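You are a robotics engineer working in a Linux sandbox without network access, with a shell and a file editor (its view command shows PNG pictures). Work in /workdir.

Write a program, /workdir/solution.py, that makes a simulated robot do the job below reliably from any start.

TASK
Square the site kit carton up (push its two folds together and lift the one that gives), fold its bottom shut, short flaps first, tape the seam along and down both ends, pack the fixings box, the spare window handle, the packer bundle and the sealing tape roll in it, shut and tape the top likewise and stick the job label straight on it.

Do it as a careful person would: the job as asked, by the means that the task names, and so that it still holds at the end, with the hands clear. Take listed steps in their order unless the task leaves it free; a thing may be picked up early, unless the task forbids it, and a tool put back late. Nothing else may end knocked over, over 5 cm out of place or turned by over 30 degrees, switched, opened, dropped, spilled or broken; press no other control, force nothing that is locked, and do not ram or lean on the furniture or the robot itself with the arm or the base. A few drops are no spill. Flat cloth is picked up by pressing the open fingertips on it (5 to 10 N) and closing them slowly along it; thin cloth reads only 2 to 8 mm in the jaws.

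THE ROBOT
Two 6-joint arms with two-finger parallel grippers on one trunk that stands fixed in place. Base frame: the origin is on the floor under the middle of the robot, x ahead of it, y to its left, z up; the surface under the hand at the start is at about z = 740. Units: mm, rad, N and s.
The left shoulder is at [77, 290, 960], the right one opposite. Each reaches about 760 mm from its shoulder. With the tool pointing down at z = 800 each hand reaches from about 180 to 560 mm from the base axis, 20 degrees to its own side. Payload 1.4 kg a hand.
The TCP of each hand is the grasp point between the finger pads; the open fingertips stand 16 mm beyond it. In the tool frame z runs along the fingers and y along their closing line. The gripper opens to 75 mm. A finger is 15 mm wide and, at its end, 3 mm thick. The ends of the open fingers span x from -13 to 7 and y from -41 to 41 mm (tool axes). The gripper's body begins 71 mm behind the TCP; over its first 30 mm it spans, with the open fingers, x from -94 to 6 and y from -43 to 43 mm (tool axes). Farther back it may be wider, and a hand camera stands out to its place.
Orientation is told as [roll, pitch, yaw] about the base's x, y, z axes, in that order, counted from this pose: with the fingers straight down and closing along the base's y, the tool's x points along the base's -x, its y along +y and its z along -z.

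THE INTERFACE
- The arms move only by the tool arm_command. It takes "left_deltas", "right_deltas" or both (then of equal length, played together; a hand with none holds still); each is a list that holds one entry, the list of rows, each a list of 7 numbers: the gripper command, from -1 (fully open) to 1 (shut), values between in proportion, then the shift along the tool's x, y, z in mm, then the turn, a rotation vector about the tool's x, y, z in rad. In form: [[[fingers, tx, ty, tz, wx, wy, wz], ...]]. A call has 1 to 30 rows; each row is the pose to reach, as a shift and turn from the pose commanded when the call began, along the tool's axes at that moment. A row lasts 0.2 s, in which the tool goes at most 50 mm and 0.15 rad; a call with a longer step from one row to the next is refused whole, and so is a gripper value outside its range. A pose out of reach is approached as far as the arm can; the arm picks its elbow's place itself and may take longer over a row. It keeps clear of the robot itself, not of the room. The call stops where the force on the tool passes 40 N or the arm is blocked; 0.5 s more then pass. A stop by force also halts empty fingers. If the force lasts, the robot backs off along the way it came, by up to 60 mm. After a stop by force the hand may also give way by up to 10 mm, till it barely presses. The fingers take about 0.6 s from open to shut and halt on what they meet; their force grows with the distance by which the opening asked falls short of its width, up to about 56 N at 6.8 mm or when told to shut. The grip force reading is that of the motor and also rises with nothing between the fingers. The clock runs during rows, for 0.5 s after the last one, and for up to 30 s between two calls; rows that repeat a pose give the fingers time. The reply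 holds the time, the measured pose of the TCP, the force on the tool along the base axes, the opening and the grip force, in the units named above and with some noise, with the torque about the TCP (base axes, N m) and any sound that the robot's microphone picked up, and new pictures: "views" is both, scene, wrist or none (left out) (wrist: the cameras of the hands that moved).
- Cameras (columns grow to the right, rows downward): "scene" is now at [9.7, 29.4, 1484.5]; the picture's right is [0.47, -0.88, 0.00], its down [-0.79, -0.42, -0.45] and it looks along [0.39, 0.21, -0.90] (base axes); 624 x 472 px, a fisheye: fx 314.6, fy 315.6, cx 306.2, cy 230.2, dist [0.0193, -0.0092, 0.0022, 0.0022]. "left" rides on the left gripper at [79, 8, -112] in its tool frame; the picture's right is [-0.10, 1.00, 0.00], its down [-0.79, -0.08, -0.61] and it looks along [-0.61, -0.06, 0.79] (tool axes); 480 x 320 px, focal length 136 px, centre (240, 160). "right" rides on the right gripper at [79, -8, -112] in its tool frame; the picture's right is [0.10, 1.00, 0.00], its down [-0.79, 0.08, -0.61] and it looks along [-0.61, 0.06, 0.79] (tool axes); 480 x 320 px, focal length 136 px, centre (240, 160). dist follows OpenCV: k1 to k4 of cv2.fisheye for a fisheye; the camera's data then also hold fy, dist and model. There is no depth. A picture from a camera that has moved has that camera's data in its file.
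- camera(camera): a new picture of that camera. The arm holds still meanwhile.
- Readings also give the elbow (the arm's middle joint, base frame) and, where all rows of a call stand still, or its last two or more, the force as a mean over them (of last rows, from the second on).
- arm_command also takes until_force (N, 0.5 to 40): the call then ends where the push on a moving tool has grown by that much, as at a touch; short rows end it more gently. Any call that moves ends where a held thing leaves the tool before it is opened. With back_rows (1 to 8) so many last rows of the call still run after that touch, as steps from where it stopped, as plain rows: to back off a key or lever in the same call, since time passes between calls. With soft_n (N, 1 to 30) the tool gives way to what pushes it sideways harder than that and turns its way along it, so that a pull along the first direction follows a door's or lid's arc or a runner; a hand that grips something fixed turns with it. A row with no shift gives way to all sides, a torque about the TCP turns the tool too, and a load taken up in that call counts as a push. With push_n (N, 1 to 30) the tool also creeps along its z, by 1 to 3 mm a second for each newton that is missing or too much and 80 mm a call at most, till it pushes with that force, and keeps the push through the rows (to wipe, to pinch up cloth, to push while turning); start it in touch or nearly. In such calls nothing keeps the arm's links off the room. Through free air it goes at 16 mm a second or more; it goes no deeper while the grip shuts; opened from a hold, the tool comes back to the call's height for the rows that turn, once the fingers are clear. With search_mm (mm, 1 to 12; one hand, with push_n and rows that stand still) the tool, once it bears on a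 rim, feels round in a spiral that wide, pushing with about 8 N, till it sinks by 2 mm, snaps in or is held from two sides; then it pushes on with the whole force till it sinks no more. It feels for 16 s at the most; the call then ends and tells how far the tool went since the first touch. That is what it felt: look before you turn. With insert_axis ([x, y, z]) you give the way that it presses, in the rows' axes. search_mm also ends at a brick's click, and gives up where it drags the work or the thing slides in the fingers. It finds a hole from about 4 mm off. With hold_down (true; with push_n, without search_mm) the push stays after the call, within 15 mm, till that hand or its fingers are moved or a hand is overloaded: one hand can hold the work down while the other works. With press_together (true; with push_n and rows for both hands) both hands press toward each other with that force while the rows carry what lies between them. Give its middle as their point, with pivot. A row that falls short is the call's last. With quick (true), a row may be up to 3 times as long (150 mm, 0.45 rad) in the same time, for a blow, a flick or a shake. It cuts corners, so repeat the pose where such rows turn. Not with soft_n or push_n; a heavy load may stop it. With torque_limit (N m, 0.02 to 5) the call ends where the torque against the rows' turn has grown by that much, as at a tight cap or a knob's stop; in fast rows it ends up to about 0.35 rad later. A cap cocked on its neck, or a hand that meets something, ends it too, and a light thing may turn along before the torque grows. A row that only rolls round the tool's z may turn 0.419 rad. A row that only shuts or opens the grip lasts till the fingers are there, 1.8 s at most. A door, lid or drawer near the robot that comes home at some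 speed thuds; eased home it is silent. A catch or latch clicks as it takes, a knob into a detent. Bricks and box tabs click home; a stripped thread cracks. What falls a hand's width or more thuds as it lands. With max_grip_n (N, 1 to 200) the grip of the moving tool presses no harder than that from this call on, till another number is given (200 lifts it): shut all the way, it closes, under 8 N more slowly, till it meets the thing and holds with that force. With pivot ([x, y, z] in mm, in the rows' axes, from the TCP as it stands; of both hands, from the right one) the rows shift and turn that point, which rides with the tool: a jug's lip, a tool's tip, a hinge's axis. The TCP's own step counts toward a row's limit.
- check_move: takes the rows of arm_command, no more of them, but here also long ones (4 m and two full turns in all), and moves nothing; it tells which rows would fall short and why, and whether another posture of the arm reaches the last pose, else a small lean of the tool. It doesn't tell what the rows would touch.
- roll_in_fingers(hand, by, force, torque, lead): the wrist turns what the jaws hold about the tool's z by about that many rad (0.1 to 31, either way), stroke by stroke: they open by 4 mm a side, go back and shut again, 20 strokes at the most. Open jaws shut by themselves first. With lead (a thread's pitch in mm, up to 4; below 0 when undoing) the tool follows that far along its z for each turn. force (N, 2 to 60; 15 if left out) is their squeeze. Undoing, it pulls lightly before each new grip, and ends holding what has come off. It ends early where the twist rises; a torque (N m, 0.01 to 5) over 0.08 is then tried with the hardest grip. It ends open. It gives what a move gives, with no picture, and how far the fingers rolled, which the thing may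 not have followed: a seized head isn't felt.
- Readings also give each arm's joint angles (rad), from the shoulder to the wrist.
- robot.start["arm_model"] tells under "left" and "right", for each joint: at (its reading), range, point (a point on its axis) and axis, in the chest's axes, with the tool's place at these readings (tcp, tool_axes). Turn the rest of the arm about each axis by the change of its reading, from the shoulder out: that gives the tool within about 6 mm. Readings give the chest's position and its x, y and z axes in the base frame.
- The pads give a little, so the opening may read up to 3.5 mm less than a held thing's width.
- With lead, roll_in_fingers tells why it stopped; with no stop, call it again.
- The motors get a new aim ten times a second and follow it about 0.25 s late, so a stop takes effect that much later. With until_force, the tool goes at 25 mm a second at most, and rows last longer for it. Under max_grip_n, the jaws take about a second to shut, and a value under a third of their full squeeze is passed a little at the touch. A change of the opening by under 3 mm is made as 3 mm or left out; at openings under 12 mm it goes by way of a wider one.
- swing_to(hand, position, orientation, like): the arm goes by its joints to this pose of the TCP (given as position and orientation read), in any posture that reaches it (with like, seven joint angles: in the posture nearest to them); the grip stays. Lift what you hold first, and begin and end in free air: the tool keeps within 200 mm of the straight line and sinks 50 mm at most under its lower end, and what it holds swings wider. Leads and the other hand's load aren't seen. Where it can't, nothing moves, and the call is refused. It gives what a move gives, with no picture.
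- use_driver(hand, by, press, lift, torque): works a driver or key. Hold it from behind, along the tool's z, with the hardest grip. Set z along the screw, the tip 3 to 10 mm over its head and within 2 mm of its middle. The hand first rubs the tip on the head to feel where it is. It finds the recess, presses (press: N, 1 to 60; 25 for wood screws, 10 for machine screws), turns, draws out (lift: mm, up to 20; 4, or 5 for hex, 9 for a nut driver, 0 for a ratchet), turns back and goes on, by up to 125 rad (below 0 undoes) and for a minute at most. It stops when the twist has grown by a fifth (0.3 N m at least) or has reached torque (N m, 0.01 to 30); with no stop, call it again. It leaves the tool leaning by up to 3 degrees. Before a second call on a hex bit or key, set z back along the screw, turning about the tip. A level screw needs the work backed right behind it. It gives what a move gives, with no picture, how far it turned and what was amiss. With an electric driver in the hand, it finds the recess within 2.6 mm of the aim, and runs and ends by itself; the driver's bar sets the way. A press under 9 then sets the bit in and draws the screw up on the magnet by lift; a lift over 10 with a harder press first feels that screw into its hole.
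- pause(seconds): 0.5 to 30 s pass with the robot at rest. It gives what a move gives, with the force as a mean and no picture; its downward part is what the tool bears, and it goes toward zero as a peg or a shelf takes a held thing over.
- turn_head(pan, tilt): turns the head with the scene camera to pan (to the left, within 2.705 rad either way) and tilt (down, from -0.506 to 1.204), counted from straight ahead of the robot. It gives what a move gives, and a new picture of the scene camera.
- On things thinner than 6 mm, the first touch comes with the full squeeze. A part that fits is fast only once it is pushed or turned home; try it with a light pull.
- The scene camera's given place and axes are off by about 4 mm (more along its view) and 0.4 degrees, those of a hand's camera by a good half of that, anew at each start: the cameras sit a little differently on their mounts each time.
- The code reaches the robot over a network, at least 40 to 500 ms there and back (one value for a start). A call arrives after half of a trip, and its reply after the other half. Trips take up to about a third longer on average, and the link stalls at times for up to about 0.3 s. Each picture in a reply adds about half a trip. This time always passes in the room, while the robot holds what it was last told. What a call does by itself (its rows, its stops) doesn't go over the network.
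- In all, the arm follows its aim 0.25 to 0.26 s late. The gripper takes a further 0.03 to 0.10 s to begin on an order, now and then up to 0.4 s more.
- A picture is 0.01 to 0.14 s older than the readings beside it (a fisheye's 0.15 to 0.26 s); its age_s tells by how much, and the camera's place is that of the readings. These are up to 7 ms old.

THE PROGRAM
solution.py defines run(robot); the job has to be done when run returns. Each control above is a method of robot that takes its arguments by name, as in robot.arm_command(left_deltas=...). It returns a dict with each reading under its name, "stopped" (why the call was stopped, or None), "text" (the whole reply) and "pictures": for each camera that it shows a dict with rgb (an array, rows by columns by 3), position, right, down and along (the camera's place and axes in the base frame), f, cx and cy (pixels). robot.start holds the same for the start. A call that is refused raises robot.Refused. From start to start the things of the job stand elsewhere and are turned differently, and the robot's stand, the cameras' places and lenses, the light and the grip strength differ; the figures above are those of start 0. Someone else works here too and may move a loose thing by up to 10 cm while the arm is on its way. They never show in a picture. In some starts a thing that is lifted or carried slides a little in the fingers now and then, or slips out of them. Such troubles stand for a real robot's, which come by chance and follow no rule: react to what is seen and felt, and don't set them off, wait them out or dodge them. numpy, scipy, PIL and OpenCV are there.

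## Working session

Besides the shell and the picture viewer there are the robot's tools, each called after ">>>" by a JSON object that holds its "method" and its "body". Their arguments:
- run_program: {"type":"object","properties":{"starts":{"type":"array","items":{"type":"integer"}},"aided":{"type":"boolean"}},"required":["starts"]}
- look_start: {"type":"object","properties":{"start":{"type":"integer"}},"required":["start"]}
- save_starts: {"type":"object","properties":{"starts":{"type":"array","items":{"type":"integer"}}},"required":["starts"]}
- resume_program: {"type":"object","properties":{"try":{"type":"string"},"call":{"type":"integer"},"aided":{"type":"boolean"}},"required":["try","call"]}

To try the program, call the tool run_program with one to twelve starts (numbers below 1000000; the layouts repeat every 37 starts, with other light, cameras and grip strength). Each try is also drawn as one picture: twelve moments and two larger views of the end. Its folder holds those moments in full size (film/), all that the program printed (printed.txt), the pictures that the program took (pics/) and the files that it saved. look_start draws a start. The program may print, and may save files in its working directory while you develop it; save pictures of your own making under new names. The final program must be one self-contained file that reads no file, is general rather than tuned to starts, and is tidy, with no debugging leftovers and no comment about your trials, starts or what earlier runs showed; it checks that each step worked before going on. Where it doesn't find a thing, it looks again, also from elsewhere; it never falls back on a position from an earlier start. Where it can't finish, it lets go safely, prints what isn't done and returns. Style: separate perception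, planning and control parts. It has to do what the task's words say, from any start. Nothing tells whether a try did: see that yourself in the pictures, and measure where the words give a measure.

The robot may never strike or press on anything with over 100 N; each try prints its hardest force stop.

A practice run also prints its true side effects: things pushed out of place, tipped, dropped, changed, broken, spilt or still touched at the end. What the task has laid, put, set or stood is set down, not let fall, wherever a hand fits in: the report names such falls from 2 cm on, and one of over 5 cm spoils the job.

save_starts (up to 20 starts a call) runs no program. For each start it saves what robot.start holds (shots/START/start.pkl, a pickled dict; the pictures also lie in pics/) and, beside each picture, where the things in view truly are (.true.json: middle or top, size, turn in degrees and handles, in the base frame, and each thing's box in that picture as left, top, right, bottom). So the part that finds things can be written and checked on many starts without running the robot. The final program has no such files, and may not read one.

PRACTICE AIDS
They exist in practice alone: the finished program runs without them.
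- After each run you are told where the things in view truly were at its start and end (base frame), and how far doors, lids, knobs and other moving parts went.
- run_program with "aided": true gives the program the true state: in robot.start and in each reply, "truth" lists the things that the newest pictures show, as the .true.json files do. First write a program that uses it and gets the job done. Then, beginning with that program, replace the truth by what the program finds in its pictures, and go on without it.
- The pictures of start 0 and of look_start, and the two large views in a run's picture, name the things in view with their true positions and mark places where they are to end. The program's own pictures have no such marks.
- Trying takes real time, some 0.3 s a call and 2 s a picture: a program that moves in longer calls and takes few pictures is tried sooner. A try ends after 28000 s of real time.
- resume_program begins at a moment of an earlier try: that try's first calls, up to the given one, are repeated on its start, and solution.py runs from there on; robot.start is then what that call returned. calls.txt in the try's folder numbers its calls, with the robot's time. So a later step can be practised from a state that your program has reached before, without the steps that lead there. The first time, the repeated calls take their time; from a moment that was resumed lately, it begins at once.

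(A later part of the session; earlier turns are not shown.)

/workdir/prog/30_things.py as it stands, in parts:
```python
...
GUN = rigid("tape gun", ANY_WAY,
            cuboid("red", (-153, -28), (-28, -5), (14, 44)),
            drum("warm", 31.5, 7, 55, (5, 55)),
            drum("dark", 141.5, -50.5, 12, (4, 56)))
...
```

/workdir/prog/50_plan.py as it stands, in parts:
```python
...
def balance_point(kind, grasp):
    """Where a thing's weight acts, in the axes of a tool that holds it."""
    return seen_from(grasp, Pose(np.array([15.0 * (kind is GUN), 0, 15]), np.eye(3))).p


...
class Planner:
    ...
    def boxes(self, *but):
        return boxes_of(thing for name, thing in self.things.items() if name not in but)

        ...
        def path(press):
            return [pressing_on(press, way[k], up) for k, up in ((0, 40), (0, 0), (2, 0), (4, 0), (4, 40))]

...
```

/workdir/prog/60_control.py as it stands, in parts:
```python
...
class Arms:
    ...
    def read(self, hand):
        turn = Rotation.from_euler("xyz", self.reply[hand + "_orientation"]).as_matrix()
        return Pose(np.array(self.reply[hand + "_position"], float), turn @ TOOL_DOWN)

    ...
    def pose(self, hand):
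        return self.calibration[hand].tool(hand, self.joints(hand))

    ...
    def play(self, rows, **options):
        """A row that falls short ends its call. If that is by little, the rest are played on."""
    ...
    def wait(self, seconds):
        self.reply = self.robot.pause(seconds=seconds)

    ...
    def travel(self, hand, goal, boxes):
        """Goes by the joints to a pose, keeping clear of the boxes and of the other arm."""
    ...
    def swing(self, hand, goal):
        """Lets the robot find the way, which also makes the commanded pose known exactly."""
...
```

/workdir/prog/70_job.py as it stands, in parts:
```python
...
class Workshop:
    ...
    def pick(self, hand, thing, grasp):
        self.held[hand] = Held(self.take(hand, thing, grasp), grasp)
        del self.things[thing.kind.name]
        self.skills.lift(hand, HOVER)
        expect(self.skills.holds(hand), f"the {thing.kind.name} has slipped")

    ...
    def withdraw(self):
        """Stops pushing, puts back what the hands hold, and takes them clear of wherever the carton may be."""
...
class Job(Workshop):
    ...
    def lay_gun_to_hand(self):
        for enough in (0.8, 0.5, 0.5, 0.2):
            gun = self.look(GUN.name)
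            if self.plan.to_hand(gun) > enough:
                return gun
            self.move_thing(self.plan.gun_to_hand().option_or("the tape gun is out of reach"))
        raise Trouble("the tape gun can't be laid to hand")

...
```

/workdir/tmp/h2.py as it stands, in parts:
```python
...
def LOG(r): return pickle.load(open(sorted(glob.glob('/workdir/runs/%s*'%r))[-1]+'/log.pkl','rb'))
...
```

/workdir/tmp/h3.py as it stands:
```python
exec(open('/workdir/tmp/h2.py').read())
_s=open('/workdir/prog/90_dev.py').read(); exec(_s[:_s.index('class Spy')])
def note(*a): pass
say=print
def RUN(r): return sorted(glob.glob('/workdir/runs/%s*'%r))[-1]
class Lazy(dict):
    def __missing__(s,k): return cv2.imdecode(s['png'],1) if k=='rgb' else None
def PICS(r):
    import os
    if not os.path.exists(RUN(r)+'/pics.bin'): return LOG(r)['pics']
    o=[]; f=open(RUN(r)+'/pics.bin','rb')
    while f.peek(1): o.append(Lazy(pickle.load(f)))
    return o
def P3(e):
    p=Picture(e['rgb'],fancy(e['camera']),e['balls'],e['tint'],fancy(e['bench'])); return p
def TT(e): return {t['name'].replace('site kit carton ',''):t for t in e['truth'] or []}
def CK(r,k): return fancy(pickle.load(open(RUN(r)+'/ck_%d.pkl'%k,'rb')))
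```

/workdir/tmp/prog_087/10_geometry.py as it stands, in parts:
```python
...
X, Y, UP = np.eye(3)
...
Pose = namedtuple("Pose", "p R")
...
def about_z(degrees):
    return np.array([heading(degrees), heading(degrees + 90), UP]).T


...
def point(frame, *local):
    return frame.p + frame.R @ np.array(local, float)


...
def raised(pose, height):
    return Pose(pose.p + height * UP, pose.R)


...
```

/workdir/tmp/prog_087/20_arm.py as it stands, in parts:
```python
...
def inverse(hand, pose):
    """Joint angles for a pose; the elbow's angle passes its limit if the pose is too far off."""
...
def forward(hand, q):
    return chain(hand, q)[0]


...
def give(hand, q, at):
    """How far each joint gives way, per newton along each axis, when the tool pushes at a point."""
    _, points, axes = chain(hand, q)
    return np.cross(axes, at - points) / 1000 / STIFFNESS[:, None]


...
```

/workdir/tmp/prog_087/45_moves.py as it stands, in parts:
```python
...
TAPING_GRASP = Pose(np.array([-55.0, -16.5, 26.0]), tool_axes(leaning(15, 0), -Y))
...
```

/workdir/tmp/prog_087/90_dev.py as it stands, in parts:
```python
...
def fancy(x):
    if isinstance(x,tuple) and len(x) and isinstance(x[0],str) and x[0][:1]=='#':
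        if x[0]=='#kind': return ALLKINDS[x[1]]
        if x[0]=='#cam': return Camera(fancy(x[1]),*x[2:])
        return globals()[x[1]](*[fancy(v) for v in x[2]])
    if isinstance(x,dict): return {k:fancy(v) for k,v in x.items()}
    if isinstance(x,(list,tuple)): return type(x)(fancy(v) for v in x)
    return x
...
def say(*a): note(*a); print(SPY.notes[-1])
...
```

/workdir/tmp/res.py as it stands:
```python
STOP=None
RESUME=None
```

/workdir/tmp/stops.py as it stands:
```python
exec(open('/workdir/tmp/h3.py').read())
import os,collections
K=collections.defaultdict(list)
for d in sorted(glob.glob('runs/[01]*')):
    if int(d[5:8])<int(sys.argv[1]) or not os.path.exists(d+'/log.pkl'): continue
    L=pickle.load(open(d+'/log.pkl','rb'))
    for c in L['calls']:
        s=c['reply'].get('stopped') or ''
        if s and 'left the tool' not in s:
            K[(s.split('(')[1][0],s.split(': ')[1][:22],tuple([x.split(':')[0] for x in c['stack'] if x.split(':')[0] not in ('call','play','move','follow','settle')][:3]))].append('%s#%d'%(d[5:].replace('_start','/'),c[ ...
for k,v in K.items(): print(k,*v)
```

```bash
cd /workdir && grep -v find runs/088_start452/notes.txt | awk -F'[# ]' '$2>=715' | sed -E "s/\('leaf'[^)]*\), //; s/\.0\b//g; s/[][(),']//g" | grep -v "bend" | cut -c1-130 | awk '{ if ($2=="tape") { c++; if (c%3==0) print } else print }' | head -120
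```

```text
#715 follow {left: 1 5 5 right: -2 2 7}
#716 follow {left: 0 4 4 right: -2 2 5}
#717 follow {left: -0 3 5 right: -2 4 5}
#719 follow {left: -1 2 3 right: -2 3 2}
#720 follow {left: -1 1 3 right: -2 4 3}
#722 follow {left: -1 -1 2 right: 1 2 -5}
#723 == 13 fold the top long flaps cpu 10.02 clock 1859.80
#726 look cart 419 121 -17 labe 551 -69 -12 tape 368 -684 28
#727 taped 0.00 0.00 88.  88.  52.8 53.4
#728 look cart 419 121 -17 labe 551 -69 -12 tape 368 -684 28
#729 look cart 419 121 -17 labe 552 -69 -12 tape 368 -684 27
#732 confirm tape gun right 2.  0.6 1.4 0.65 140
#739 grip tape gun 21.80  0.1  0.2 -0.7
#744 confirm carton  0.6  1.4 -0.1 88.  88.  52.5 53.9 0.94 84
#746 follow {left: -15 8 -9}
#747 slid -2.   1.9 -0.1
#760 felt 0. 1. 0. -6.86
#762 tape   80.  -127.5   30.    85.  0. 0. 0. miss -1.6 -1.4 -6.1 F -0.  -1.4 -0.1 
#775 felt -0. -0. -1. 10.31
#777 tape 150.5   0.   15.   85.  0. 0. 0. miss -5.  -3.9  6.9 F -0.1  0.  -1.6 
#788 felt -1. -0. -0. -4.51
#790 tape 125.5   0.  -60.   88.  -4.5 -0.  -0.  miss -4.8  1.7  8.  F -4.5  0.3 -1.6 rip
#793 tape 125.5   0.  -40.   88.  -7. -0. -0. miss  -8.7  -0.6 -13.8 F -6.8 -2.4 -0.1 
#797 tape 125.5   0.  -20.   88.  -7. -0. -0. miss -8.6 -3.9 -5.6 F -6.9 -1.5  0.2 rip
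#799 TROUBLE stopped in row 10 right hand: the arm was blocked; the commanded pose is now the measured one
#814 set 21.80 -7.9  1.   1.6
#818 look cart 419 120 -18 labe 551 -69 -12 tape 362 -682 30
#819 taped 0.00 0.00 88.  88.  53.  54.3
#820 look cart 420 120 -18 labe 551 -69 -12 tape 361 -682 30
#821 look cart 420 120 -18 labe 552 -69 -12 tape 361 -682 30
#824 confirm tape gun right 1.5 1.3 1.  0.67 141
#832 grip tape gun 21.80  0.5  0.2 -1.9
#836 confirm carton  0.2  1.6 -0.  88.  88.  53.7 55.5 0.90 86
#838 follow {left: -15 10 -11}
#839 slid 0.2 1.4 0.1
#850 felt 0. 1. 0. -4.70
#851 tape   80.  -127.5  -40.    85.  0. 0. 0. miss -1.7  4.8 -3.9 F -0.1 -0.8 -0.5 
#867 felt -0. -0. -1. 9.79
#868 tape 85.  0. 15. 85. 0. 0. 0. miss  -9.8 -12.2 -14.2 F -0.3 -2.   0.3 
#878 felt -1. -0. -0. -2.49
#879 tape 125.5   0.  -60.   88.  -2. -0. -0. miss -1.5  0.8  4.8 F -2.4 -0.7 -0.5 
#883 tape 125.5   0.  -50.   88.  -7. -0. -0. miss -8.3  1.1 -5.5 F -6.8 -1.5 -0.3 
#886 tape 125.5   0.  -25.   88.  -7. -0. -0. miss -8.3 -3.7 -5.6 F -7.1 -1.6  1.  rip
#890 tape 129.5   0.    4.   86.  0. 0. 0. miss -7.5  3.2  2.9 F  0.1 -0.8 -0.6 
#896 tape 103.5   0.    0.   85.  -0.2  0.  -4.  miss -0.6  0.6 -1.7 F -0.2 -1.1 -3.7 rip
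#900 tape 89.5  0.   0.  84.  -0. -0. -7. miss  7.7 -2.9 -2.6 F -0.1  0.1 -7.6 
#902 follow {left: -2 2 -8}
#904 follow {left: -1 -0 1}
#905 follow {left: 1 10 -6}
#908 tape 30.5  0.   0.  69.4 -0. -0. -7. miss -2.9  0.5 -0.2 F -0.4 -0.9 -5.7 rip rip
#912 tape -44.5   0.    0.   46.2 -0. -0. -7. miss -6.5 -3.5  1.3 F  0.2  0.2 -6.6 rip
#915 tape -92.5   0.    0.   43.  -0. -0. -7. miss  2.2 -1.6  2.  F -0.9 -0.8 -6.3 
#919 tape -99.5   0.    0.   43.  -0. -0. -0. miss 0.2 1.7 6.2 F -0.3 -0.1 -0.7 
#931 felt 1. 0. 0. 4.00
#932 tape -125.5    0.   -21.    43.  1.5 0.  0.  miss -0.5 -0.4  1.5 F -0.3 -2.8  1.3 
#936 tape -125.5    0.   -21.    43.  7. 0. 0. miss  4.3 -5.   1.8 F  6.4 -0.6 -0.2 
#939 tape -125.5    0.   -50.    43.  7. 0. 0. miss 3.6 4.6 6.1 F  6.9  0.3 -1.3 
#943 tape -125.5    0.   -60.    48.  2. 0. 0. miss  1.3  0.6 -5.8 F  2.  -0.1 -1.8 
#946 tape -155.5  -70.   -50.    50.  0. 0. 0. miss -2.5  3.8  3.8 F -1.8 -2.7  1.7 
#947 follow {left: -2 3 -10}
#952 TROUBLE stopped in row 30 right hand: the arm was blocked; the commanded pose is now the measured one
#953 TROUBLE stopped in row 9 right hand: the arm was blocked; the commanded pose is now the measured one
#954 TROUBLE stopped in row 9 right hand: the arm was blocked; the commanded pose is now the measured one
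#954 FAILED in 14 tape the top Troublestopped in row 9 right hand: the arm was blocked; the commanded pose is now the measured one
#954 Traceback most recent call last:
<run_path>.Trouble: stopped in row 9 right hand: the arm was blocked; the commanded pose is now the measured one
```

```bash
cd /workdir && cat > tmp/qq.py <<'E'
exec(open('/workdir/tmp/h3.py').read())
np.set_printoptions(precision=2,suppress=True,linewidth=220)
r,h,a,b=sys.argv[1],sys.argv[2],int(sys.argv[3]),int(sys.argv[4])
C=LOG(r)['calls']
for c,nx in zip(C,C[1:]+C[-1:]):
    if a<=c['n']<=b and c['name']!='camera':
        x=c['reply']; told=fancy(nx['told'])[h]
        names=[s.split(':')[0] for s in c['stack']]
        print(c['n'],'/'.join(names[1:4]),np.round(x[h+'_position']),'told',told.p.round(),'q',np.delete(np.array(x[h+'_joint angles']),2),'dq',inverse(h,told)-np.delete(np.array(x[h+'_joint angles']),2),np.round(x[h+'_force']),x[h+'_opening'],(x.get('stopped') or '')[:30])
E
python3 tmp/qq.py 088_start452 right 796 801;  python3 tmp/qq.py 088_start452 right 944 954; ls runs/088_start452/film
```

```text
796 move/settle/go [ 544.   66. 1025.] told [ 488.   89. 1050.] q [ 0.47  0.6   1.42 -0.17  0.8  -0.26] dq [ 0.04 -0.05 -0.02  0.09 -0.16  0.15] [ 6. -1. -6.] 21.8 
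797 move/settle/go [ 545.   66. 1035.] told [ 488.   91. 1062.] q [ 0.47  0.6   1.38 -0.11  0.8  -0.26] dq [ 0.05 -0.05 -0.02  0.08 -0.15  0.15] [ 7. -1. -7.] 21.8 
798 move/settle/go [ 547.   64. 1042.] told [ 523.   82. 1085.] q [ 0.47  0.6   1.35 -0.08  0.8  -0.27] dq [ 0.03 -0.05 -0.02 -0.02 -0.07  0.06] [ 2. -1. -5.] 21.8 
799 move/settle/go [ 546.   66. 1052.] told [ 546.   66. 1052.] q [ 0.48  0.59  1.3   0.01  0.84 -0.28] dq [ 0.  0. -0.  0.  0. -0.] [ 1. -1. -3.] 21.8 stopped in row 10 (right hand)
800 move/relax/withdraw [ 547.   69. 1062.] told [ 550.   71. 1108.] q [ 0.48  0.59  1.3  -0.04  0.82 -0.28] dq [ 0.   -0.04 -0.03 -0.05  0.   -0.02] [-2. -1. -5.] 21.8 
801 withdraw/attempt/run [ 547.   69. 1063.] told [ 550.   71. 1108.] q [ 0.48  0.59  1.3  -0.04  0.82 -0.28] dq [ 0.   -0.04 -0.03 -0.05  0.   -0.02] [-0. -1. -5.] 21.8 
944 move/settle/go [188. 186. 965.] told [ 191.  189. 1007.] q [ 1.49  0.35  2.28 -0.94  1.97 -0.66] dq [-0.   -0.05 -0.01 -0.08  0.01 -0.03] [ 0.  2. -5.] 21.8 
945 move/settle/go [167. 189. 976.] told [ 168.  196. 1023.] q [ 1.54  0.3   2.25 -0.83  2.   -0.61] dq [ 0.01 -0.04 -0.03 -0.07  0.02 -0.03] [ 0.  0. -4.] 21.8 
946 move/settle/go [144. 132. 988.] told [ 145.  134. 1021.] q [ 1.61  0.08  2.47 -0.84  2.07 -0.59] dq [ 0.01 -0.03 -0.01 -0.08  0.03 -0.03] [ 0.  2. -5.] 21.8 
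947 move/follow/follow [144. 132. 988.] told [ 145.  134. 1021.] q [ 1.61  0.08  2.47 -0.84  2.07 -0.59] dq [ 0.01 -0.03 -0.01 -0.08  0.03 -0.03] [ 1.  2. -4.] 21.8 
948 move/travel/rest [143. 132. 988.] told [ 145.  134. 1021.] q [ 1.61  0.08  2.47 -0.84  2.07 -0.59] dq [ 0.01 -0.03 -0.01 -0.08  0.03 -0.03] [ 1.  2. -4.] 21.8 
949 move/relax/withdraw [146. 132. 990.] told [ 147.  139. 1031.] q [ 1.61  0.08  2.47 -0.85  2.07 -0.59] dq [ 0.01 -0.03 -0.03 -0.09  0.02 -0.04] [-1.  2. -5.] 21.8 
950 withdraw/tape/attempt [145. 133. 990.] told [ 147.  139. 1031.] q [ 1.61  0.08  2.47 -0.85  2.07 -0.59] dq [ 0.   -0.03 -0.02 -0.09  0.02 -0.04] [ 0.  0. -4.] 21.8 
951 move/travel/put [ 227.  -68. 1413.] told [ 211.  -94. 1448.] q [ 1.19 -0.61  2.1  -0.82  1.84 -0.61] dq [-0.   -0.01 -0.04 -0.08 -0.04 -0.02] [ 1. -0. -6.] 21.8 
952 move/travel/put [ 497.   39. 1233.] told [ 497.   39. 1233.] q [ 0.75  0.16  1.61 -0.39  1.81 -0.27] dq [ 0.  0.  0. -0. -0.  0.] [ 0.  0. -3.] 21.8 stopped in row 30 (right hand)
953 move/relax/withdraw [ 497.   40. 1227.] told [ 497.   40. 1227.] q [ 0.75  0.16  1.63 -0.41  1.81 -0.26] dq [ 0.  0.  0. -0.  0. -0.] [ 0.  1. -2.] 21.8 stopped in row 9 (right hand):
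954 move/relax/withdraw [ 498.   40. 1225.] told [ 497.   40. 1227.] q [ 0.75  0.17  1.64 -0.43  1.82 -0.26] dq [ 0.   -0.   -0.01  0.02 -0.01  0.  ] [ 1. -0. -3.] 21.8 stopped in row 9 (right hand):
00_0s.png
01_922s.png
02_1243s.png
03_1588s.png
04_1685s.png
05_1834s.png
06_1873s.png
07_2060s.png
08_2093s.png
09_2186s.png
10_2235s.png
11_2329s.png
```

```bash
cd /workdir && python3 tmp/stops.py 084 | cut -c1-200 | tail -40; cat > tmp/a.py <<'E'
exec(open('/workdir/tmp/h3.py').read())
import os
np.set_printoptions(precision=2,suppress=True,linewidth=220)
cen=balance_point(GUN,TAPING_GRASP)
def droop(q):
    p=forward('right',q); return forward('right',q+give('right',q,point(p,*cen))@(5.3*UP)).p-p.p
for q in ([0.75,0.16,1.61,-0.39,1.81,-0.27],[1.19,-0.61,2.1,-0.82,1.84,-0.61],[1.61,0.08,2.47,-0.84,2.07,-0.59],[0.48,0.59,1.3,0.01,0.84,-0.28]): print(droop(np.array(q)))
for d in sorted(glob.glob('/workdir/runs/08[78]_*')):
    r=os.path.basename(d); o=[]
    for c in LOG(r)['calls']:
        st=' '.join(c['stack'])
        if c['name']=='arm_command' and 'travel' in st and 21<c['reply']['right_opening']<23:
            q=np.delete(c['reply']['right_joint angles'],2)
            if 'put:' in st or 'find_carton' in st: o.append('%s z%.0f d%.0f'%('p' if 'put:' in st else 'f',c['reply']['right_position'][2],droop(q)[2]))
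    print(r[-3:],' | '.join(o))
E
python3 tmp/a.py | cut -c1-230; grep -n "def sag\|def droop\|sag" prog/50_plan.py
```

```text
('r', 'the force on the tool ', ('go', 'go', 'cut')) 084/412#460
('r', 'the arm was blocked; t', ('go', 'go', 'over_the_far_edge')) 084/415#991 084/415#1083 084/415#1231 088/452#799
('r', 'the arm was blocked; t', ('push_folds_together', 'open_up', 'square')) 084/419#178
('r', 'the force on the tool ', ('through', 'open_up', 'square')) 087/456#188
('r', 'the arm was blocked; t', ('travel', 'put', 'withdraw')) 088/452#952
('r', 'the arm was blocked; t', ('relax', 'withdraw', 'attempt')) 088/452#953 088/452#954
[-12.73 -11.08  69.74]
[-19.91 -29.55  37.19]
[ 2.59  7.39 43.53]
[ 5.04  4.65 57.52]
445 p z823 d21 | p z823 d25 | f z1111 d23 | f z1153 d26 | p z1050 d24 | p z831 d24 | f z1036 d23 | f z1153 d30 | p z932 d25 | p z826 d24 | f z1045 d24 | f z1153 d30
449 p z808 d19 | f z1024 d23 | f z1150 d29 | p z1158 d27 | p z957 d23 | p z827 d24 | f z999 d22 | f z1078 d29 | p z1067 d25 | p z880 d25 | p z821 d23 | p z823 d20
452 f z1062 d24 | f z1188 d29 | f z1188 d29 | p z1143 d26 | p z1002 d29 | p z837 d28
453 p z826 d21 | f z1042 d23 | f z1151 d30 | p z1172 d38 | p z851 d26 | p z825 d25
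456 p z805 d19 | f z1052 d21 | f z1143 d26 | p z1126 d25 | p z939 d27 | p z822 d24 | f z993 d29 | f z1068 d39 | p z1072 d62 | p z1137 d41 | p z820 d23 | p z822 d18
458 p z818 d20 | f z1032 d23 | f z1152 d27 | p z1165 d35 | p z863 d27 | p z824 d25 | f z990 d23 | f z1078 d30 | p z1058 d26 | p z877 d25 | p z825 d24 | p z819 d17
463 p z821 d21 | f z1021 d23 | f z1146 d28 | p z1168 d27 | p z822 d20 | f z993 d25 | f z1076 d33 | p z1084 d36 | p z957 d28 | p z823 d25 | p z811 d10
464 p z825 d21 | f z1045 d23 | f z1158 d29 | p z1205 d46 | p z972 d30 | p z833 d26 | f z1001 d25 | f z1086 d31 | p z1088 d34 | p z911 d29 | p z836 d28 | p z818 d16
470 p z816 d21 | f z1048 d23 | f z1157 d29 | p z1196 d51 | p z998 d30 | p z829 d25 | f z982 d23 | f z1080 d31 | p z1074 d26 | p z840 d24 | p z830 d24 | p z829 d21
471 p z814 d21 | f z1037 d18 | f z1150 d29 | p z1141 d25 | p z974 d27 | p z825 d24 | f z1013 d31 | f z1087 d43 | p z1062 d40 | p z970 d26 | p z827 d24 | p z832 d23
473 f z1075 d25 | f z1178 d31 | p z1123 d22 | p z1000 d32 | p z825 d30 | f z979 d28 | f z1082 d40 | p z1078 d40 | p z874 d28 | p z819 d29
480 p z809 d21 | f z1039 d23 | f z1152 d30 | p z1177 d37 | p z863 d27 | p z824 d25 | f z1009 d26 | f z1083 d35 | p z1097 d47 | p z954 d31 | p z826 d25 | p z824 d16
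445 p z823 d21 | f z1037 d24 | f z1151 d31 | p z1165 d30 | p z930 d27 | p z828 d25 | f z1003 d24 | f z1083 d32 | p z1064 d25 | p z832 d24 | p z809 d14
452 f z1065 d24 | f z1190 d28 | f z1188 d28 | p z1168 d34 | p z1007 d30 | p z832 d27 | f z1033 d36 | f z1095 d47 | p z973 d33 | p z836 d27 | f z1046 d38 | f z1096 d46 | p z1413 d37 | p z1233 d70
481 p z829 d21 | f z1046 d24 | f z1159 d30 | p z1207 d48 | p z957 d31 | p z828 d26 | f z993 d24 | f z1083 d31 | p z1076 d30 | p z839 d25 | p z830 d25 | p z825 d16
483 p z813 d21 | f z1041 d24 | f z1156 d30 | p z1175 d37 | p z880 d27 | p z830 d25 | f z991 d24 | f z1085 d31 | p z1070 d30 | p z853 d25 | p z828 d24 | p z825 d18
484 p z826 d22 | f z1036 d23 | f z1159 d29 | p z1136 d28 | p z889 d27 | p z832 d25 | f z994 d24 | f z1089 d31 | p z1085 d30 | p z832 d25 | p z812 d13
487 p z828 d20 | f z1029 d24 | f z1154 d28 | p z1151 d35 | p z892 d29 | p z826 d26 | f z983 d24 | f z1081 d30 | p z1067 d28 | p z837 d26 | p z828 d26 | p z823 d20 | p z820 d20
488 
490 p z806 d22 | f z1039 d24 | f z1149 d29 | p z1134 d30 | p z910 d28 | p z822 d26 | f z998 d24 | f z1079 d31 | p z1074 d28 | p z815 d25 | p z821 d17
491 p z823 d21 | f z1027 d23 | f z1157 d31 | p z1173 d30 | p z948 d26 | p z830 d24 | f z980 d23 | f z1083 d32 | p z1070 d25 | p z830 d24 | p z822 d15
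492 f z1093 d22 | f z1153 d29 | p z1101 d23 | p z868 d28 | p z832 d27
494 p z807 d20 | f z1089 d23 | f z1153 d29 | p z1093 d23 | p z816 d25 | f z985 d25 | f z1079 d32 | p z1050 d25 | p z823 d25 | p z823 d20
503 f z1038 d23 | f z1154 d28 | p z1194 d41 | p z907 d30 | p z828 d27 | f z984 d24 | f z1081 d31 | p z1061 d31 | p z864 d26 | p z830 d26
130:def sag_under_gun(pose):
459:            yield self.passage(tube, FlapHold(tube, ACROSS._replace(x=xs[0]), 1, 0, 0, True))
502:    def passage(self, carton, hold):
513:            yield self.passage(carton, hold_for(carton, landed.spot))
539:            return Choice(hold and min(ease, self.passage(carton, hold)) or 0.0, Shift(hold, landed))
593:            yield (66 - sag_under_gun(paths["right"][0].pose)) / 14  # more would overtax the arm
```

```bash
cd /workdir && cat prog/95_exp.py; cat build.sh; cp -r prog tmp/prog_088
```

```text
TRIES=3
def dev_steps(job): return job.steps()
_follow=Skills.follow
def follow(self,paths,step=6.0,stay=0):
    n=max(len(p) for p in paths.values())
    if SPY.step not in FILM or n<7 or n>15: return _follow(self,paths,step,stay)
    for k in range(0,n,2):
        m=_follow(self,{h:p[min(k,len(p)-1):k+2] for h,p in paths.items()},step,stay if k>=n-2 else 0)
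        SPY.job.eyes.take('scene')
    return m
Skills.follow=follow
FILM=[]
_go=Taping.go
def go(self,*a,**k):
    r=_go(self,*a,**k)
    SPY.k=SPY.k+1 if 'k' in vars(SPY) else 1
    if SNAP and SPY.k%SNAP==0: SPY.job.eyes.take('scene')
    return r
Taping.go=go
SNAP=6

_bend=Skills.bend_flaps
def bend(self,on_flap,*a):
    f=self.follow; k=[0]
    def fo(*a,**kw):
        r=f(*a,**kw); k[0]+=1
        if BSNAP and k[0]%BSNAP==0: SPY.job.eyes.take('scene')
        return r
    self.follow=fo
    try: return _bend(self,on_flap,*a)
    finally: del self.follow
Skills.bend_flaps=bend
BSNAP=3
#!/bin/sh
# build.sh final | build.sh dev [STOP [RUN CK]]
if [ "$1" = final ]; then cat prog/[0-8]*.py > solution.py; exit; fi
python3 - "$@" <<'P' > tmp/res.py
import sys,glob,pickle
print('STOP=%s'%(sys.argv[2] if len(sys.argv)>2 else None))
if len(sys.argv)>4:
    r=sorted(glob.glob('runs/%s*'%sys.argv[3]))[-1]; b=open(r+'/ck_%s.pkl'%sys.argv[4],'rb').read()
    print('RESUME=%r'%b); print(r,'call',pickle.loads(b)['n'],file=sys.stderr)
else: print('RESUME=None')
P
cat prog/[0-9]*.py tmp/res.py > solution.py; python3 -m py_compile solution.py
```

```bash
cd /workdir && cp prog/95_exp.py tmp/95_normal.py && cat >> prog/95_exp.py <<'E'
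def dev_steps(job):
    def test():
        A=job.arms
        job.lay_gun_to_hand(); job.pick('right',job.things[GUN.name],TAPING_GRASP)
        q=np.array([0.45,0.2,1.75,-0.39,1.57,-0.1]); goal=forward('right',q)
        def home():
            A.swing('right',goal); A.wait(1)
            say('home',A.pose('right').p-goal.p,A.told['right'].p-A.read('right').p)
        def rows(name,offs):
            t=A.told['right']; p0=A.read('right').p
            try: A.play([{'right':Pose(t.p+np.array(o,float),t.R)} for o in offs]); say(name,'ok',A.read('right').p-p0,A.told['right'].p-A.read('right').p)
            except Trouble as e:
                say(name,len(offs),str(e)[:45],A.read('right').p-p0); A.wait(1); say('  later',A.read('right').p-p0)
            home()
        home()
        up=lambda n,s:[(0,0,s*k) for k in range(1,n+1)]
        rows('up6x5',up(5,6))
        rows('up6x12',up(12,6))
        rows('up2x20',up(20,2))
        rows('up20x4',up(4,20))
        rows('up6x5+side',up(5,6)+[(0,2,30)])
        rows('up6x12+side',up(12,6)+[(0,2,72)])
        rows('zig',[(0,4*(k%2),2*k) for k in range(1,21)])
        rows('zig small',[(0,2*(k%2),2*k) for k in range(1,21)])
        rows('zig big',[(0,10*(k%2),6*k) for k in range(1,13)])
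        rows('up0.5',up(30,0.5))
        rows('one',[(0,0,30)])
        rows('one+stay',[(0,0,30)]*4)
        job.withdraw()
    return [('prep',job.prepare),('test',test)]
E
./build.sh dev
```

```text
(no output)
```

>>> {"method": "run_program", "body": {"starts": [484]}}

```text
start 484: the program ran to its end; ended at 335 s after 145 calls; force stops 0; side effects: site gun is still touched; picture: runs/089_start484/film.png
truly, at the start (base frame, mm): fixings box middle [391.0, 160.0, 756.0], turned 27.0 degrees; site kit carton inside top [413.0, -33.0, 818.0], turned -91.0 degrees; spare window handle middle [500.0, 365.0, 749.0], turned 68.0 degrees; packer bundle middle [597.0, 163.0, 752.0], turned 154.0 degrees; sealing tape roll middle [398.0, 319.0, 750.0], turned -102.0 degrees; job label middle [707.0, 186.0, 815.0], turned -100.0 degrees; site kit carton front bottom flap middle [369.0, -33.0, 742.0], turned to 0.0 degrees (shut 90.0, open 0.0); site kit carton left bottom flap middle [373.0, 2.0, 748.0], turned to 0.0 degrees (shut 90.0, open 0.0); site kit carton back bottom flap middle [367.0, -183.0, 751.0], turned to 0.0 degrees (shut 90.0, open 0.0); site kit carton left wall middle [456.0, 1.0, 748.0], turned to 2.0 degrees (shut 90.0, open 0.0); site kit carton back wall middle [453.0, -184.0, 751.0], turned to 178.0 degrees (shut 90.0, open 0.0); site kit carton left top flap middle [538.0, 0.0, 748.0], turned to 0.0 degrees (shut 90.0, open 0.0); site kit carton back top flap middle [540.0, -185.0, 751.0], turned to 0.0 degrees (shut 90.0, open 0.0)
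truly, at the end (base frame, mm): fixings box middle [391.0, 160.0, 756.0], turned 27.0 degrees; site kit carton inside top [413.0, -33.0, 818.0], turned -91.0 degrees; spare window handle middle [500.0, 365.0, 749.0], turned 68.0 degrees; packer bundle middle [597.0, 163.0, 752.0], turned 154.0 degrees; sealing tape roll middle [398.0, 319.0, 750.0], turned -102.0 degrees; job label middle [707.0, 186.0, 815.0], turned -100.0 degrees; red tape gun middle [458.0, -522.0, 813.0], turned 53.0 degrees; site kit carton back wall middle [453.0, -184.0, 751.0], turned to 178.0 degrees (shut 90.0, open 0.0); site kit carton back bottom flap middle [367.0, -183.0, 751.0], turned to 0.0 degrees (shut 90.0, open 0.0); site kit carton back top flap middle [540.0, -185.0, 751.0], turned to 0.0 degrees (shut 90.0, open 0.0)
truly, parts that move: site kit carton front bottom flap turns from 90 (shut) to 0 (open) degrees: 0 at the start, 0 to 0 on the way, 0 at the end; site kit carton left bottom flap turns from 90 (shut) to 0 (open) degrees: 0 at the start, 0 to 0 on the way, 0 at the end; site kit carton back bottom flap turns from 90 (shut) to 0 (open) degrees: 0 at the start, 0 to 0 on the way, 0 at the end; site kit carton left wall turns from 90 (shut) to 0 (open) degrees: 2 at the start, 2 to 2 on the way, 2 at the end; site kit carton back wall turns from 90 (shut) to 0 (open) degrees: 178 at the start, 178 to 178 on the way, 178 at the end; site kit carton left top flap turns from 90 (shut) to 0 (open) degrees: 0 at the start, 0 to 0 on the way, 0 at the end; site kit carton back top flap turns from 90 (shut) to 0 (open) degrees: 0 at the start, 0 to 0 on the way, 0 at the end; site kit carton front top flap turns from 90 (shut) to 0 (open) degrees: 0 at the start, 0 to 0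 on the way, 0 at the end
#65 TROUBLE it found no way there; nothing moved
#91 TROUBLE it found no way there; nothing moved
#116 TROUBLE it found no way there; nothing moved
#141 TROUBLE it found no way there; nothing moved
#141 FAILED in 1 test Trouble('it found no way there; nothing moved')
  File "solution.py", line 3068, in attempt
```

```bash
cd /workdir && python3 - <<'E'
s=open('prog/95_exp.py').read()
s=s.replace("""            A.swing('right',goal); A.wait(1)
""","""            for _ in range(3):
                try: A.travel('right',goal,job.boxes()); break
                except Trouble as e: say('travel',str(e)[:50])
            A.wait(1)
""").replace("        home()\n        up=","        A.travel('right',raised(goal,90),job.boxes()) if 0 else 0\n        home()\n        up=")
open('prog/95_exp.py','w').write(s)
E
./build.sh dev
```

```text
(no output)
```

>>> {"method": "run_program", "body": {"starts": [484]}}

```text
start 484: the program ran to its end; ended at 407 s after 173 calls; force stops 0; side effects: site gun is still touched; site gun does not stay where it was left; picture: runs/090_start484/film.png
truly, at the start (base frame, mm): fixings box middle [391.0, 160.0, 756.0], turned 27.0 degrees; site kit carton inside top [413.0, -33.0, 818.0], turned -91.0 degrees; spare window handle middle [500.0, 365.0, 749.0], turned 68.0 degrees; packer bundle middle [597.0, 163.0, 752.0], turned 154.0 degrees; sealing tape roll middle [398.0, 319.0, 750.0], turned -102.0 degrees; job label middle [707.0, 186.0, 815.0], turned -100.0 degrees; site kit carton front bottom flap middle [369.0, -33.0, 742.0], turned to 0.0 degrees (shut 90.0, open 0.0); site kit carton left bottom flap middle [373.0, 2.0, 748.0], turned to 0.0 degrees (shut 90.0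, open 0.0); site kit carton back bottom flap middle [367.0, -183.0, 751.0], turned to 0.0 degrees (shut 90.0, open 0.0); site kit carton left wall middle [456.0, 1.0, 748.0], turned to 2.0 degrees (shut 90.0, open 0.0); site kit carton back wall middle [453.0, -184.0, 751.0], turned to 178.0 degrees (shut 90.0, open 0.0); site kit carton left top flap middle [538.0, 0.0, 748.0], turned to 0.0 degrees (shut 90.0, open 0.0); site kit carton back top flap middle [540.0, -185.0, 751.0], turned to 0.0 degrees (shut 90.0, open 0.0)
truly, at the end (base frame, mm): fixings box middle [391.0, 160.0, 756.0], turned 27.0 degrees; site kit carton inside top [413.0, -33.0, 818.0], turned -91.0 degrees; spare window handle middle [500.0, 365.0, 749.0], turned 68.0 degrees; packer bundle middle [597.0, 163.0, 752.0], turned 154.0 degrees; sealing tape roll middle [398.0, 319.0, 750.0], turned -102.0 degrees; job label middle [707.0, 186.0, 815.0], turned -100.0 degrees; red tape gun middle [571.0, -76.0, 1031.0], turned 0.0 degrees; site kit carton left top flap middle [538.0, 0.0, 748.0], turned to 0.0 degrees (shut 90.0, open 0.0); site kit carton front top flap middle [541.0, -35.0, 742.0], turned to 0.0 degrees (shut 90.0, open 0.0); site kit carton left wall middle [456.0, 1.0, 748.0], turned to 2.0 degrees (shut 90.0, open 0.0); site kit carton back top flap middle [540.0, -185.0, 751.0], turned to 0.0 degrees (shut 90.0, open 0.0); site kit carton back wall middle [453.0, -184.0, 751.0], turned to 178.0 degrees (shut 90.0, open 0.0); site kit carton left bottom flap middle [373.0, 2.0, 748.0], turned to 0.0 degrees (shut 90.0, open 0.0); site kit carton front bottom flap middle [369.0, -33.0, 742.0], turned to 0.0 degrees (shut 90.0, open 0.0); site kit carton back bottom flap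 middle [367.0, -183.0, 751.0], turned to 0.0 degrees (shut 90.0, open 0.0); label feeder middle [732.0, 181.0, 777.0], turned -100.0 degrees
truly, parts that move: site kit carton front bottom flap turns from 90 (shut) to 0 (open) degrees: 0 at the start, 0 to 0 on the way, 0 at the end; site kit carton left bottom flap turns from 90 (shut) to 0 (open) degrees: 0 at the start, 0 to 0 on the way, 0 at the end; site kit carton back bottom flap turns from 90 (shut) to 0 (open) degrees: 0 at the start, 0 to 0 on the way, 0 at the end; site kit carton left wall turns from 90 (shut) to 0 (open) degrees: 2 at the start, 2 to 2 on the way, 2 at the end; site kit carton back wall turns from 90 (shut) to 0 (open) degrees: 178 at the start, 178 to 178 on the way, 178 at the end; site kit carton left top flap turns from 90 (shut) to 0 (open) degrees: 0 at the start, 0 to 0 on the way, 0 at the end; site kit carton back top flap turns from 90 (shut) to 0 (open) degrees: 0 at the start, 0 to 0 on the way, 0 at the end; site kit carton front top flap turns from 90 (shut) to 0 (open) degrees: 0 at the start, 0 to 0 on the way, 0 at the end
ight hand): the arm was blocked
#118 travel stopped in row 4 (right hand): the arm was blocked
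#120 travel stopped in row 4 (right hand): the arm was blocked
#121 home [ -1.   -0.6 -33. ] [0.  0.  0.4]
#122 zig ok [ 0.   0.9 16.7] [ 0.  -0.9 23.7]
#124 travel stopped in row 5 (right hand): the arm was blocked
#126 travel stopped in row 4 (right hand): the arm was blocked
#128 travel stopped in row 4 (right hand): the arm was blocked
#129 home [ -1.3   0.2 -34.5] [0.  0.  0.4]
#130 zig small ok [ 0.4  0.1 16.3] [-0.4 -0.1 24.1]
#132 travel stopped in row 5 (right hand): the arm was blocked
#134 travel stopped in row 4 (right hand): the arm was blocked
#136 travel stopped in row 4 (right hand): the arm was blocked
#137 home [ -2.3  -0.3 -34.8] [0.  0.  0.3]
#138 zig big ok [-1.4  3.  46.3] [ 1.4 -3.  26. ]
#140 travel stopped in row 7 (right hand): the arm was blocked
#142 travel stopped in row 4 (right hand): the arm was blocked
#144 travel stopped in row 4 (right hand): the arm was blocked
#145 home [ -2.1   1.  -36.7] [0.1 0.  0.5]
#146 up0.5 ok [-0.9 -0.6 -3. ] [ 1.   0.6 18.5]
#148 travel stopped in row 5 (right hand): the arm was blocked
#150 travel stopped in row 4 (right hand): the arm was blocked
#152 travel stopped in row 4 (right hand): the arm was blocked
#153 home [ -2.9  -0.1 -40.4] [0.  0.  0.4]
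#154 one ok [-1.2  0.5  6. ] [ 1.2 -0.5 24.4]
#156 travel stopped in row 5 (right hand): the arm was blocked
#158 travel stopped in row 4 (right hand): the arm was blocked
#160 travel stopped in row 4 (right hand): the arm was blocked
#161 home [ -1.9   0.5 -35.4] [0.1 0.  0.4]
#162 one+stay ok [-0.3 -0.2  6.3] [ 0.4  0.2 24.1]
#164 travel stopped in row 5 (right hand): the arm was blocked
#166 travel stopped in row 4 (right hand): the arm was blocked
#168 travel stopped in row 4 (right hand): the arm was blocked
#169 home [ -1.9   0.2 -36.6] [ 0.  -0.1  0.4]
#170 TROUBLE stopped in row 9 (right hand): the arm was blocked; the commanded pose is now the measured one
#171 TROUBLE stopped in row 9 (right hand): the arm was blocked; the commanded pose is now the measured one
#172 TROUBLE stopped in row 9 (right hand): the arm was blocked; the commanded pose is now the measured one
#173 TROUBLE stopped in row 9 (right hand): the arm was blocked; the commanded pose is now the measured one
#173 FAILED in 1 test Trouble('stopped in row 9 (right hand): the arm was blocked; the commanded pose is now the measured one')
  File "solution.py", line 3068, in attempt
```

```bash
cd /workdir && grep -v "find\|look" runs/090_start484/notes.txt | head -42 | cut -c1-130;  python3 tmp/qq.py 090_start484 right 60 84 | cut -c1-220
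```

```text
#17 cal left 0.87 1658 [ 15.7   1.3  28.1  26.   32.2 -69.6] [22.8 -2.2  2.8]
#29 cal right 0.75 1213 [  7.3   0.8  28.8  18.9  10.3 -42.6] [22.5  3.6  0.4]
#29 == 0 prep cpu 6.43 clock 88.80
#33 confirm tape gun right [-1.   1.5 -0. ] 0.82 84
#40 grip tape gun 21.80 [0.5 0.1 0.1]
#49 set 21.80 [-5.5  2.3  1.3]
#56 confirm tape gun right [4.9 5.4 1.6] 0.74 139
#64 grip tape gun 21.80 [ 0.2  0.8 -1.8]
#68 travel stopped in row 4 (right hand): the arm was blocked
#70 travel stopped in row 4 (right hand): the arm was blocked
#72 travel stopped in row 4 (right hand): the arm was blocked
#73 home [ -1.5  -0.6 -36.3] [0.  0.1 0.4]
#74 up6x5 ok [-0.8  0.2  6.5] [ 0.8 -0.1 23.9]
#76 travel stopped in row 5 (right hand): the arm was blocked
#78 travel stopped in row 4 (right hand): the arm was blocked
#80 travel stopped in row 4 (right hand): the arm was blocked
#81 home [ -0.6  -1.2 -35. ] [0.  0.  0.4]
#82 up6x12 ok [-0.4  0.8 45.5] [ 0.4 -0.8 26.9]
#84 travel stopped in row 7 (right hand): the arm was blocked
#86 travel stopped in row 4 (right hand): the arm was blocked
#88 travel stopped in row 4 (right hand): the arm was blocked
#89 home [ -1.5  -1.2 -35.7] [0.  0.  0.4]
#90 up2x20 ok [-0.1  0.7 16. ] [ 0.1 -0.7 24.4]
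#92 travel stopped in row 5 (right hand): the arm was blocked
#94 travel stopped in row 4 (right hand): the arm was blocked
#96 travel stopped in row 4 (right hand): the arm was blocked
#97 home [ -0.9  -0.5 -35.8] [0.  0.  0.5]
#98 up20x4 ok [-0.6  0.  53.7] [ 0.6  0.  26.8]
#100 travel stopped in row 7 (right hand): the arm was blocked
#102 travel stopped in row 4 (right hand): the arm was blocked
#104 travel stopped in row 4 (right hand): the arm was blocked
#105 home [ -0.6  -0.6 -34.9] [0.  0.  0.5]
#106 up6x5+side ok [-0.4  0.5  8.5] [ 0.4  1.5 22. ]
#108 travel stopped in row 5 (right hand): the arm was blocked
#110 travel stopped in row 4 (right hand): the arm was blocked
#112 travel stopped in row 4 (right hand): the arm was blocked
#113 home [ -0.5  -1.2 -33.7] [-0.3  0.7  0.9]
#114 up6x12+side ok [-0.4  0.9 48. ] [ 0.1  1.8 24.9]
#116 travel stopped in row 6 (right hand): the arm was blocked
#118 travel stopped in row 4 (right hand): the arm was blocked
#120 travel stopped in row 4 (right hand): the arm was blocked
#121 home [ -1.   -0.6 -33. ] [0.  0.  0.4]
60 move/settle/grip [ 457. -589.  800.] told [ 458. -584.  791.] q [-0.81  0.98  1.17  0.95  1.31  1.52] dq [ 0.01  0.01  0.01 -0.02 -0.01  0.01] [0. 0. 1.] 44.9 
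61 move/settle/grip [ 456. -587.  785.] told [ 456. -582.  776.] q [-0.81  1.    1.2   0.91  1.31  1.52] dq [ 0.01  0.01  0.01 -0.02 -0.01  0.01] [ 0. -0.  1.] 44.9 
62 move/settle/grip [ 455. -586.  774.] told [ 455. -581.  765.] q [-0.81  1.01  1.22  0.87  1.31  1.52] dq [ 0.01  0.01  0.01 -0.02 -0.01  0.01] [-0. -1.  0.] 44.9 
63 move/settle/grip [ 454. -585.  771.] told [ 454. -581.  765.] q [-0.81  1.01  1.23  0.87  1.31  1.52] dq [ 0.01  0.01  0.01 -0.01 -0.01  0.01] [-0. -1.  1.] 44.9 
64 fingers/grip/take [ 454. -585.  772.] told [ 454. -581.  765.] q [-0.81  1.01  1.23  0.87  1.3   1.52] dq [ 0.01  0.01  0.01 -0.01 -0.    0.01] [ 1. -2.  3.] 21.8 
65 move/lift/pick [ 454. -582.  776.] told [ 468. -577.  804.] q [-0.8   1.    1.24  0.87  1.3   1.52] dq [ 0.01 -0.04 -0.01  0.02 -0.08  0.01] [ 3. -5. -4.] 21.8 
66 move/lift/pick [ 452. -579.  818.] told [ 466. -575.  850.] q [-0.8   0.92  1.22  0.98  1.3   1.52] dq [ 0.   -0.04 -0.03  0.03 -0.08  0.01] [ 1. -0. -6.] 21.8 
67 move/travel/home [ 574.  -90. 1142.] told [ 569.  -93. 1202.] q [ 0.38  0.17  1.77 -0.36  1.55  0.05] dq [ 0.   -0.05 -0.01 -0.12  0.01 -0.02] [ 5.  2. -3.] 21.8 
68 move/travel/home [ 549.  -60. 1132.] told [ 549.  -60. 1132.] q [ 0.46  0.14  1.81 -0.34  1.57 -0.04] dq [ 0. -0. -0.  0.  0. -0.] [ 0. -0. -2.] 21.8 stopped in row 4 (right hand):
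69 travel/home/test [ 550.  -60. 1138.] told [ 548.  -62. 1202.] q [ 0.46  0.14  1.81 -0.35  1.56 -0.04] dq [ 0.   -0.04 -0.03 -0.12  0.   -0.01] [-1. -1. -5.] 21.8 
70 move/travel/home [ 550.  -61. 1128.] told [ 550.  -61. 1128.] q [ 0.46  0.14  1.82 -0.34  1.57 -0.04] dq [ 0. -0. -0.  0.  0. -0.] [-1. -0. -2.] 21.8 stopped in row 4 (right hand):
71 travel/home/test [ 551.  -62. 1134.] told [ 549.  -62. 1197.] q [ 0.46  0.14  1.82 -0.36  1.57 -0.05] dq [ 0.   -0.04 -0.03 -0.12  0.   -0.01] [-1. -1. -5.] 21.8 
72 move/travel/home [ 549.  -62. 1125.] told [ 549.  -62. 1125.] q [ 0.46  0.14  1.83 -0.34  1.57 -0.04] dq [ 0. -0. -0.  0.  0. -0.] [ 0. -0. -3.] 21.8 stopped in row 4 (right hand):
73 home/test/attempt [ 549.  -62. 1125.] told [ 549.  -62. 1125.] q [ 0.46  0.14  1.83 -0.34  1.57 -0.04] dq [ 0. -0. -0.  0.  0. -0.] [ 0. -0. -2.] 21.8 
74 rows/test/attempt [ 548.  -62. 1131.] told [ 549.  -62. 1155.] q [ 0.46  0.14  1.77 -0.25  1.57 -0.04] dq [-0.   -0.01 -0.05  0.02  0.   -0.  ] [-1.  0. -6.] 21.8 
75 travel/home/rows [ 549.  -62. 1136.] told [ 548.  -62. 1199.] q [ 0.46  0.14  1.77 -0.27  1.57 -0.04] dq [ 0.   -0.04 -0.03 -0.11  0.   -0.01] [-1. -1. -5.] 21.8 
76 move/travel/home [ 551.  -61. 1132.] told [ 551.  -61. 1132.] q [ 0.46  0.14  1.8  -0.33  1.57 -0.04] dq [ 0.  0. -0. -0. -0. -0.] [-0.  1. -3.] 21.8 stopped in row 5 (right hand):
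77 travel/home/rows [ 551.  -60. 1138.] told [ 549.  -62. 1202.] q [ 0.46  0.14  1.8  -0.35  1.57 -0.04] dq [-0.   -0.03 -0.03 -0.12 -0.   -0.01] [ 0.  0. -5.] 21.8 
78 move/travel/home [ 551.  -62. 1131.] told [ 551.  -62. 1131.] q [ 0.46  0.14  1.81 -0.34  1.57 -0.04] dq [ 0. -0. -0.  0.  0. -0.] [ 1. -0. -2.] 21.8 stopped in row 4 (right hand):
79 travel/home/rows [ 551.  -61. 1136.] told [ 549.  -63. 1200.] q [ 0.46  0.14  1.81 -0.36  1.58 -0.04] dq [-0.   -0.04 -0.03 -0.12  0.   -0.01] [ 1. -1. -3.] 21.8 
80 move/travel/home [ 550.  -62. 1126.] told [ 550.  -62. 1126.] q [ 0.46  0.14  1.82 -0.34  1.57 -0.04] dq [-0. -0.  0.  0.  0. -0.] [ 0.  0. -3.] 21.8 stopped in row 4 (right hand):
81 home/rows/test [ 550.  -62. 1126.] told [ 550.  -62. 1126.] q [ 0.46  0.14  1.82 -0.34  1.57 -0.04] dq [-0. -0.  0.  0.  0. -0.] [ 0.  1. -4.] 21.8 
82 rows/test/attempt [ 549.  -62. 1171.] told [ 550.  -62. 1198.] q [ 0.46  0.14  1.6  -0.08  1.57 -0.04] dq [-0.   -0.   -0.07  0.03  0.   -0.  ] [-0.  0. -5.] 21.8 
83 travel/home/rows [ 550.  -61. 1174.] told [ 547.  -64. 1239.] q [ 0.46  0.14  1.6  -0.09  1.57 -0.04] dq [ 0.   -0.04 -0.03 -0.12  0.   -0.01] [-2. -1. -6.] 21.8 
84 move/travel/home [ 551.  -61. 1131.] told [ 551.  -61. 1131.] q [ 0.46  0.14  1.81 -0.34  1.58 -0.04] dq [ 0.  0. -0.  0.  0. -0.] [ 0.  1. -3.] 21.8 stopped in row 7 (right hand):
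```

```bash
cd /workdir && cp tmp/95_normal.py prog/95_exp.py && cat >> prog/95_exp.py <<'E'
def dev_steps(job):
    def test():
        A=job.arms
        job.lay_gun_to_hand(); job.pick('right',job.things[GUN.name],TAPING_GRASP)
        goal=forward('right',np.array([0.48,0.59,1.3,0.01,0.84,-0.28]))
        safe=forward('right',np.array([0.3,0.5,1.3,0.5,1.2,-0.28]))
        def home():
            for g in (safe,goal):
              for _ in range(2):
                try: A.travel('right',g,job.boxes()); break
                except Trouble as e: say('travel',str(e)[:50])
            say('home',A.pose('right').p-goal.p,A.told['right'].p-A.read('right').p)
        def rows(name,offs,turn=0):
            t=A.told['right']; p0=A.read('right').p
            try: A.play([{'right':Pose(t.p+np.array(o[:3],float),about_z(o[3] if len(o)>3 else 0)@t.R)} for o in offs]); say(name,'ok',A.read('right').p-p0,A.told['right'].p-A.read('right').p,A.reply['right_force'])
            except Trouble as e: say(name,len(offs),str(e)[:45],A.read('right').p-p0)
            home()
        home()
        up=lambda n,s:[(0,0,s*k) for k in range(1,n+1)]
        rows('up6x7',up(7,6))
        rows('up6x7+stay4',up(7,6)+[(0,0,42)]*4)
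        rows('up6x7 down',up(7,6)+[(0,0,42)]*2+[(0,0,32),(0,0,22),(0,0,22)])
        rows('up6x12 down',up(12,6)+[(0,0,72)]*5+[(0,0,60),(0,0,50),(0,0,50)])
        rows('up6x7+side',up(7,6)+[(0,2,42)])
        rows('swing',[(0,0,6*k,-4*k) for k in (*range(1,11),10,10,10,10,*range(9,-1,-1))]+[(0,0,-5)])
        job.withdraw()
    return [('prep',job.prepare),('test',test)]
E
./build.sh dev
```

```text
(no output)
```

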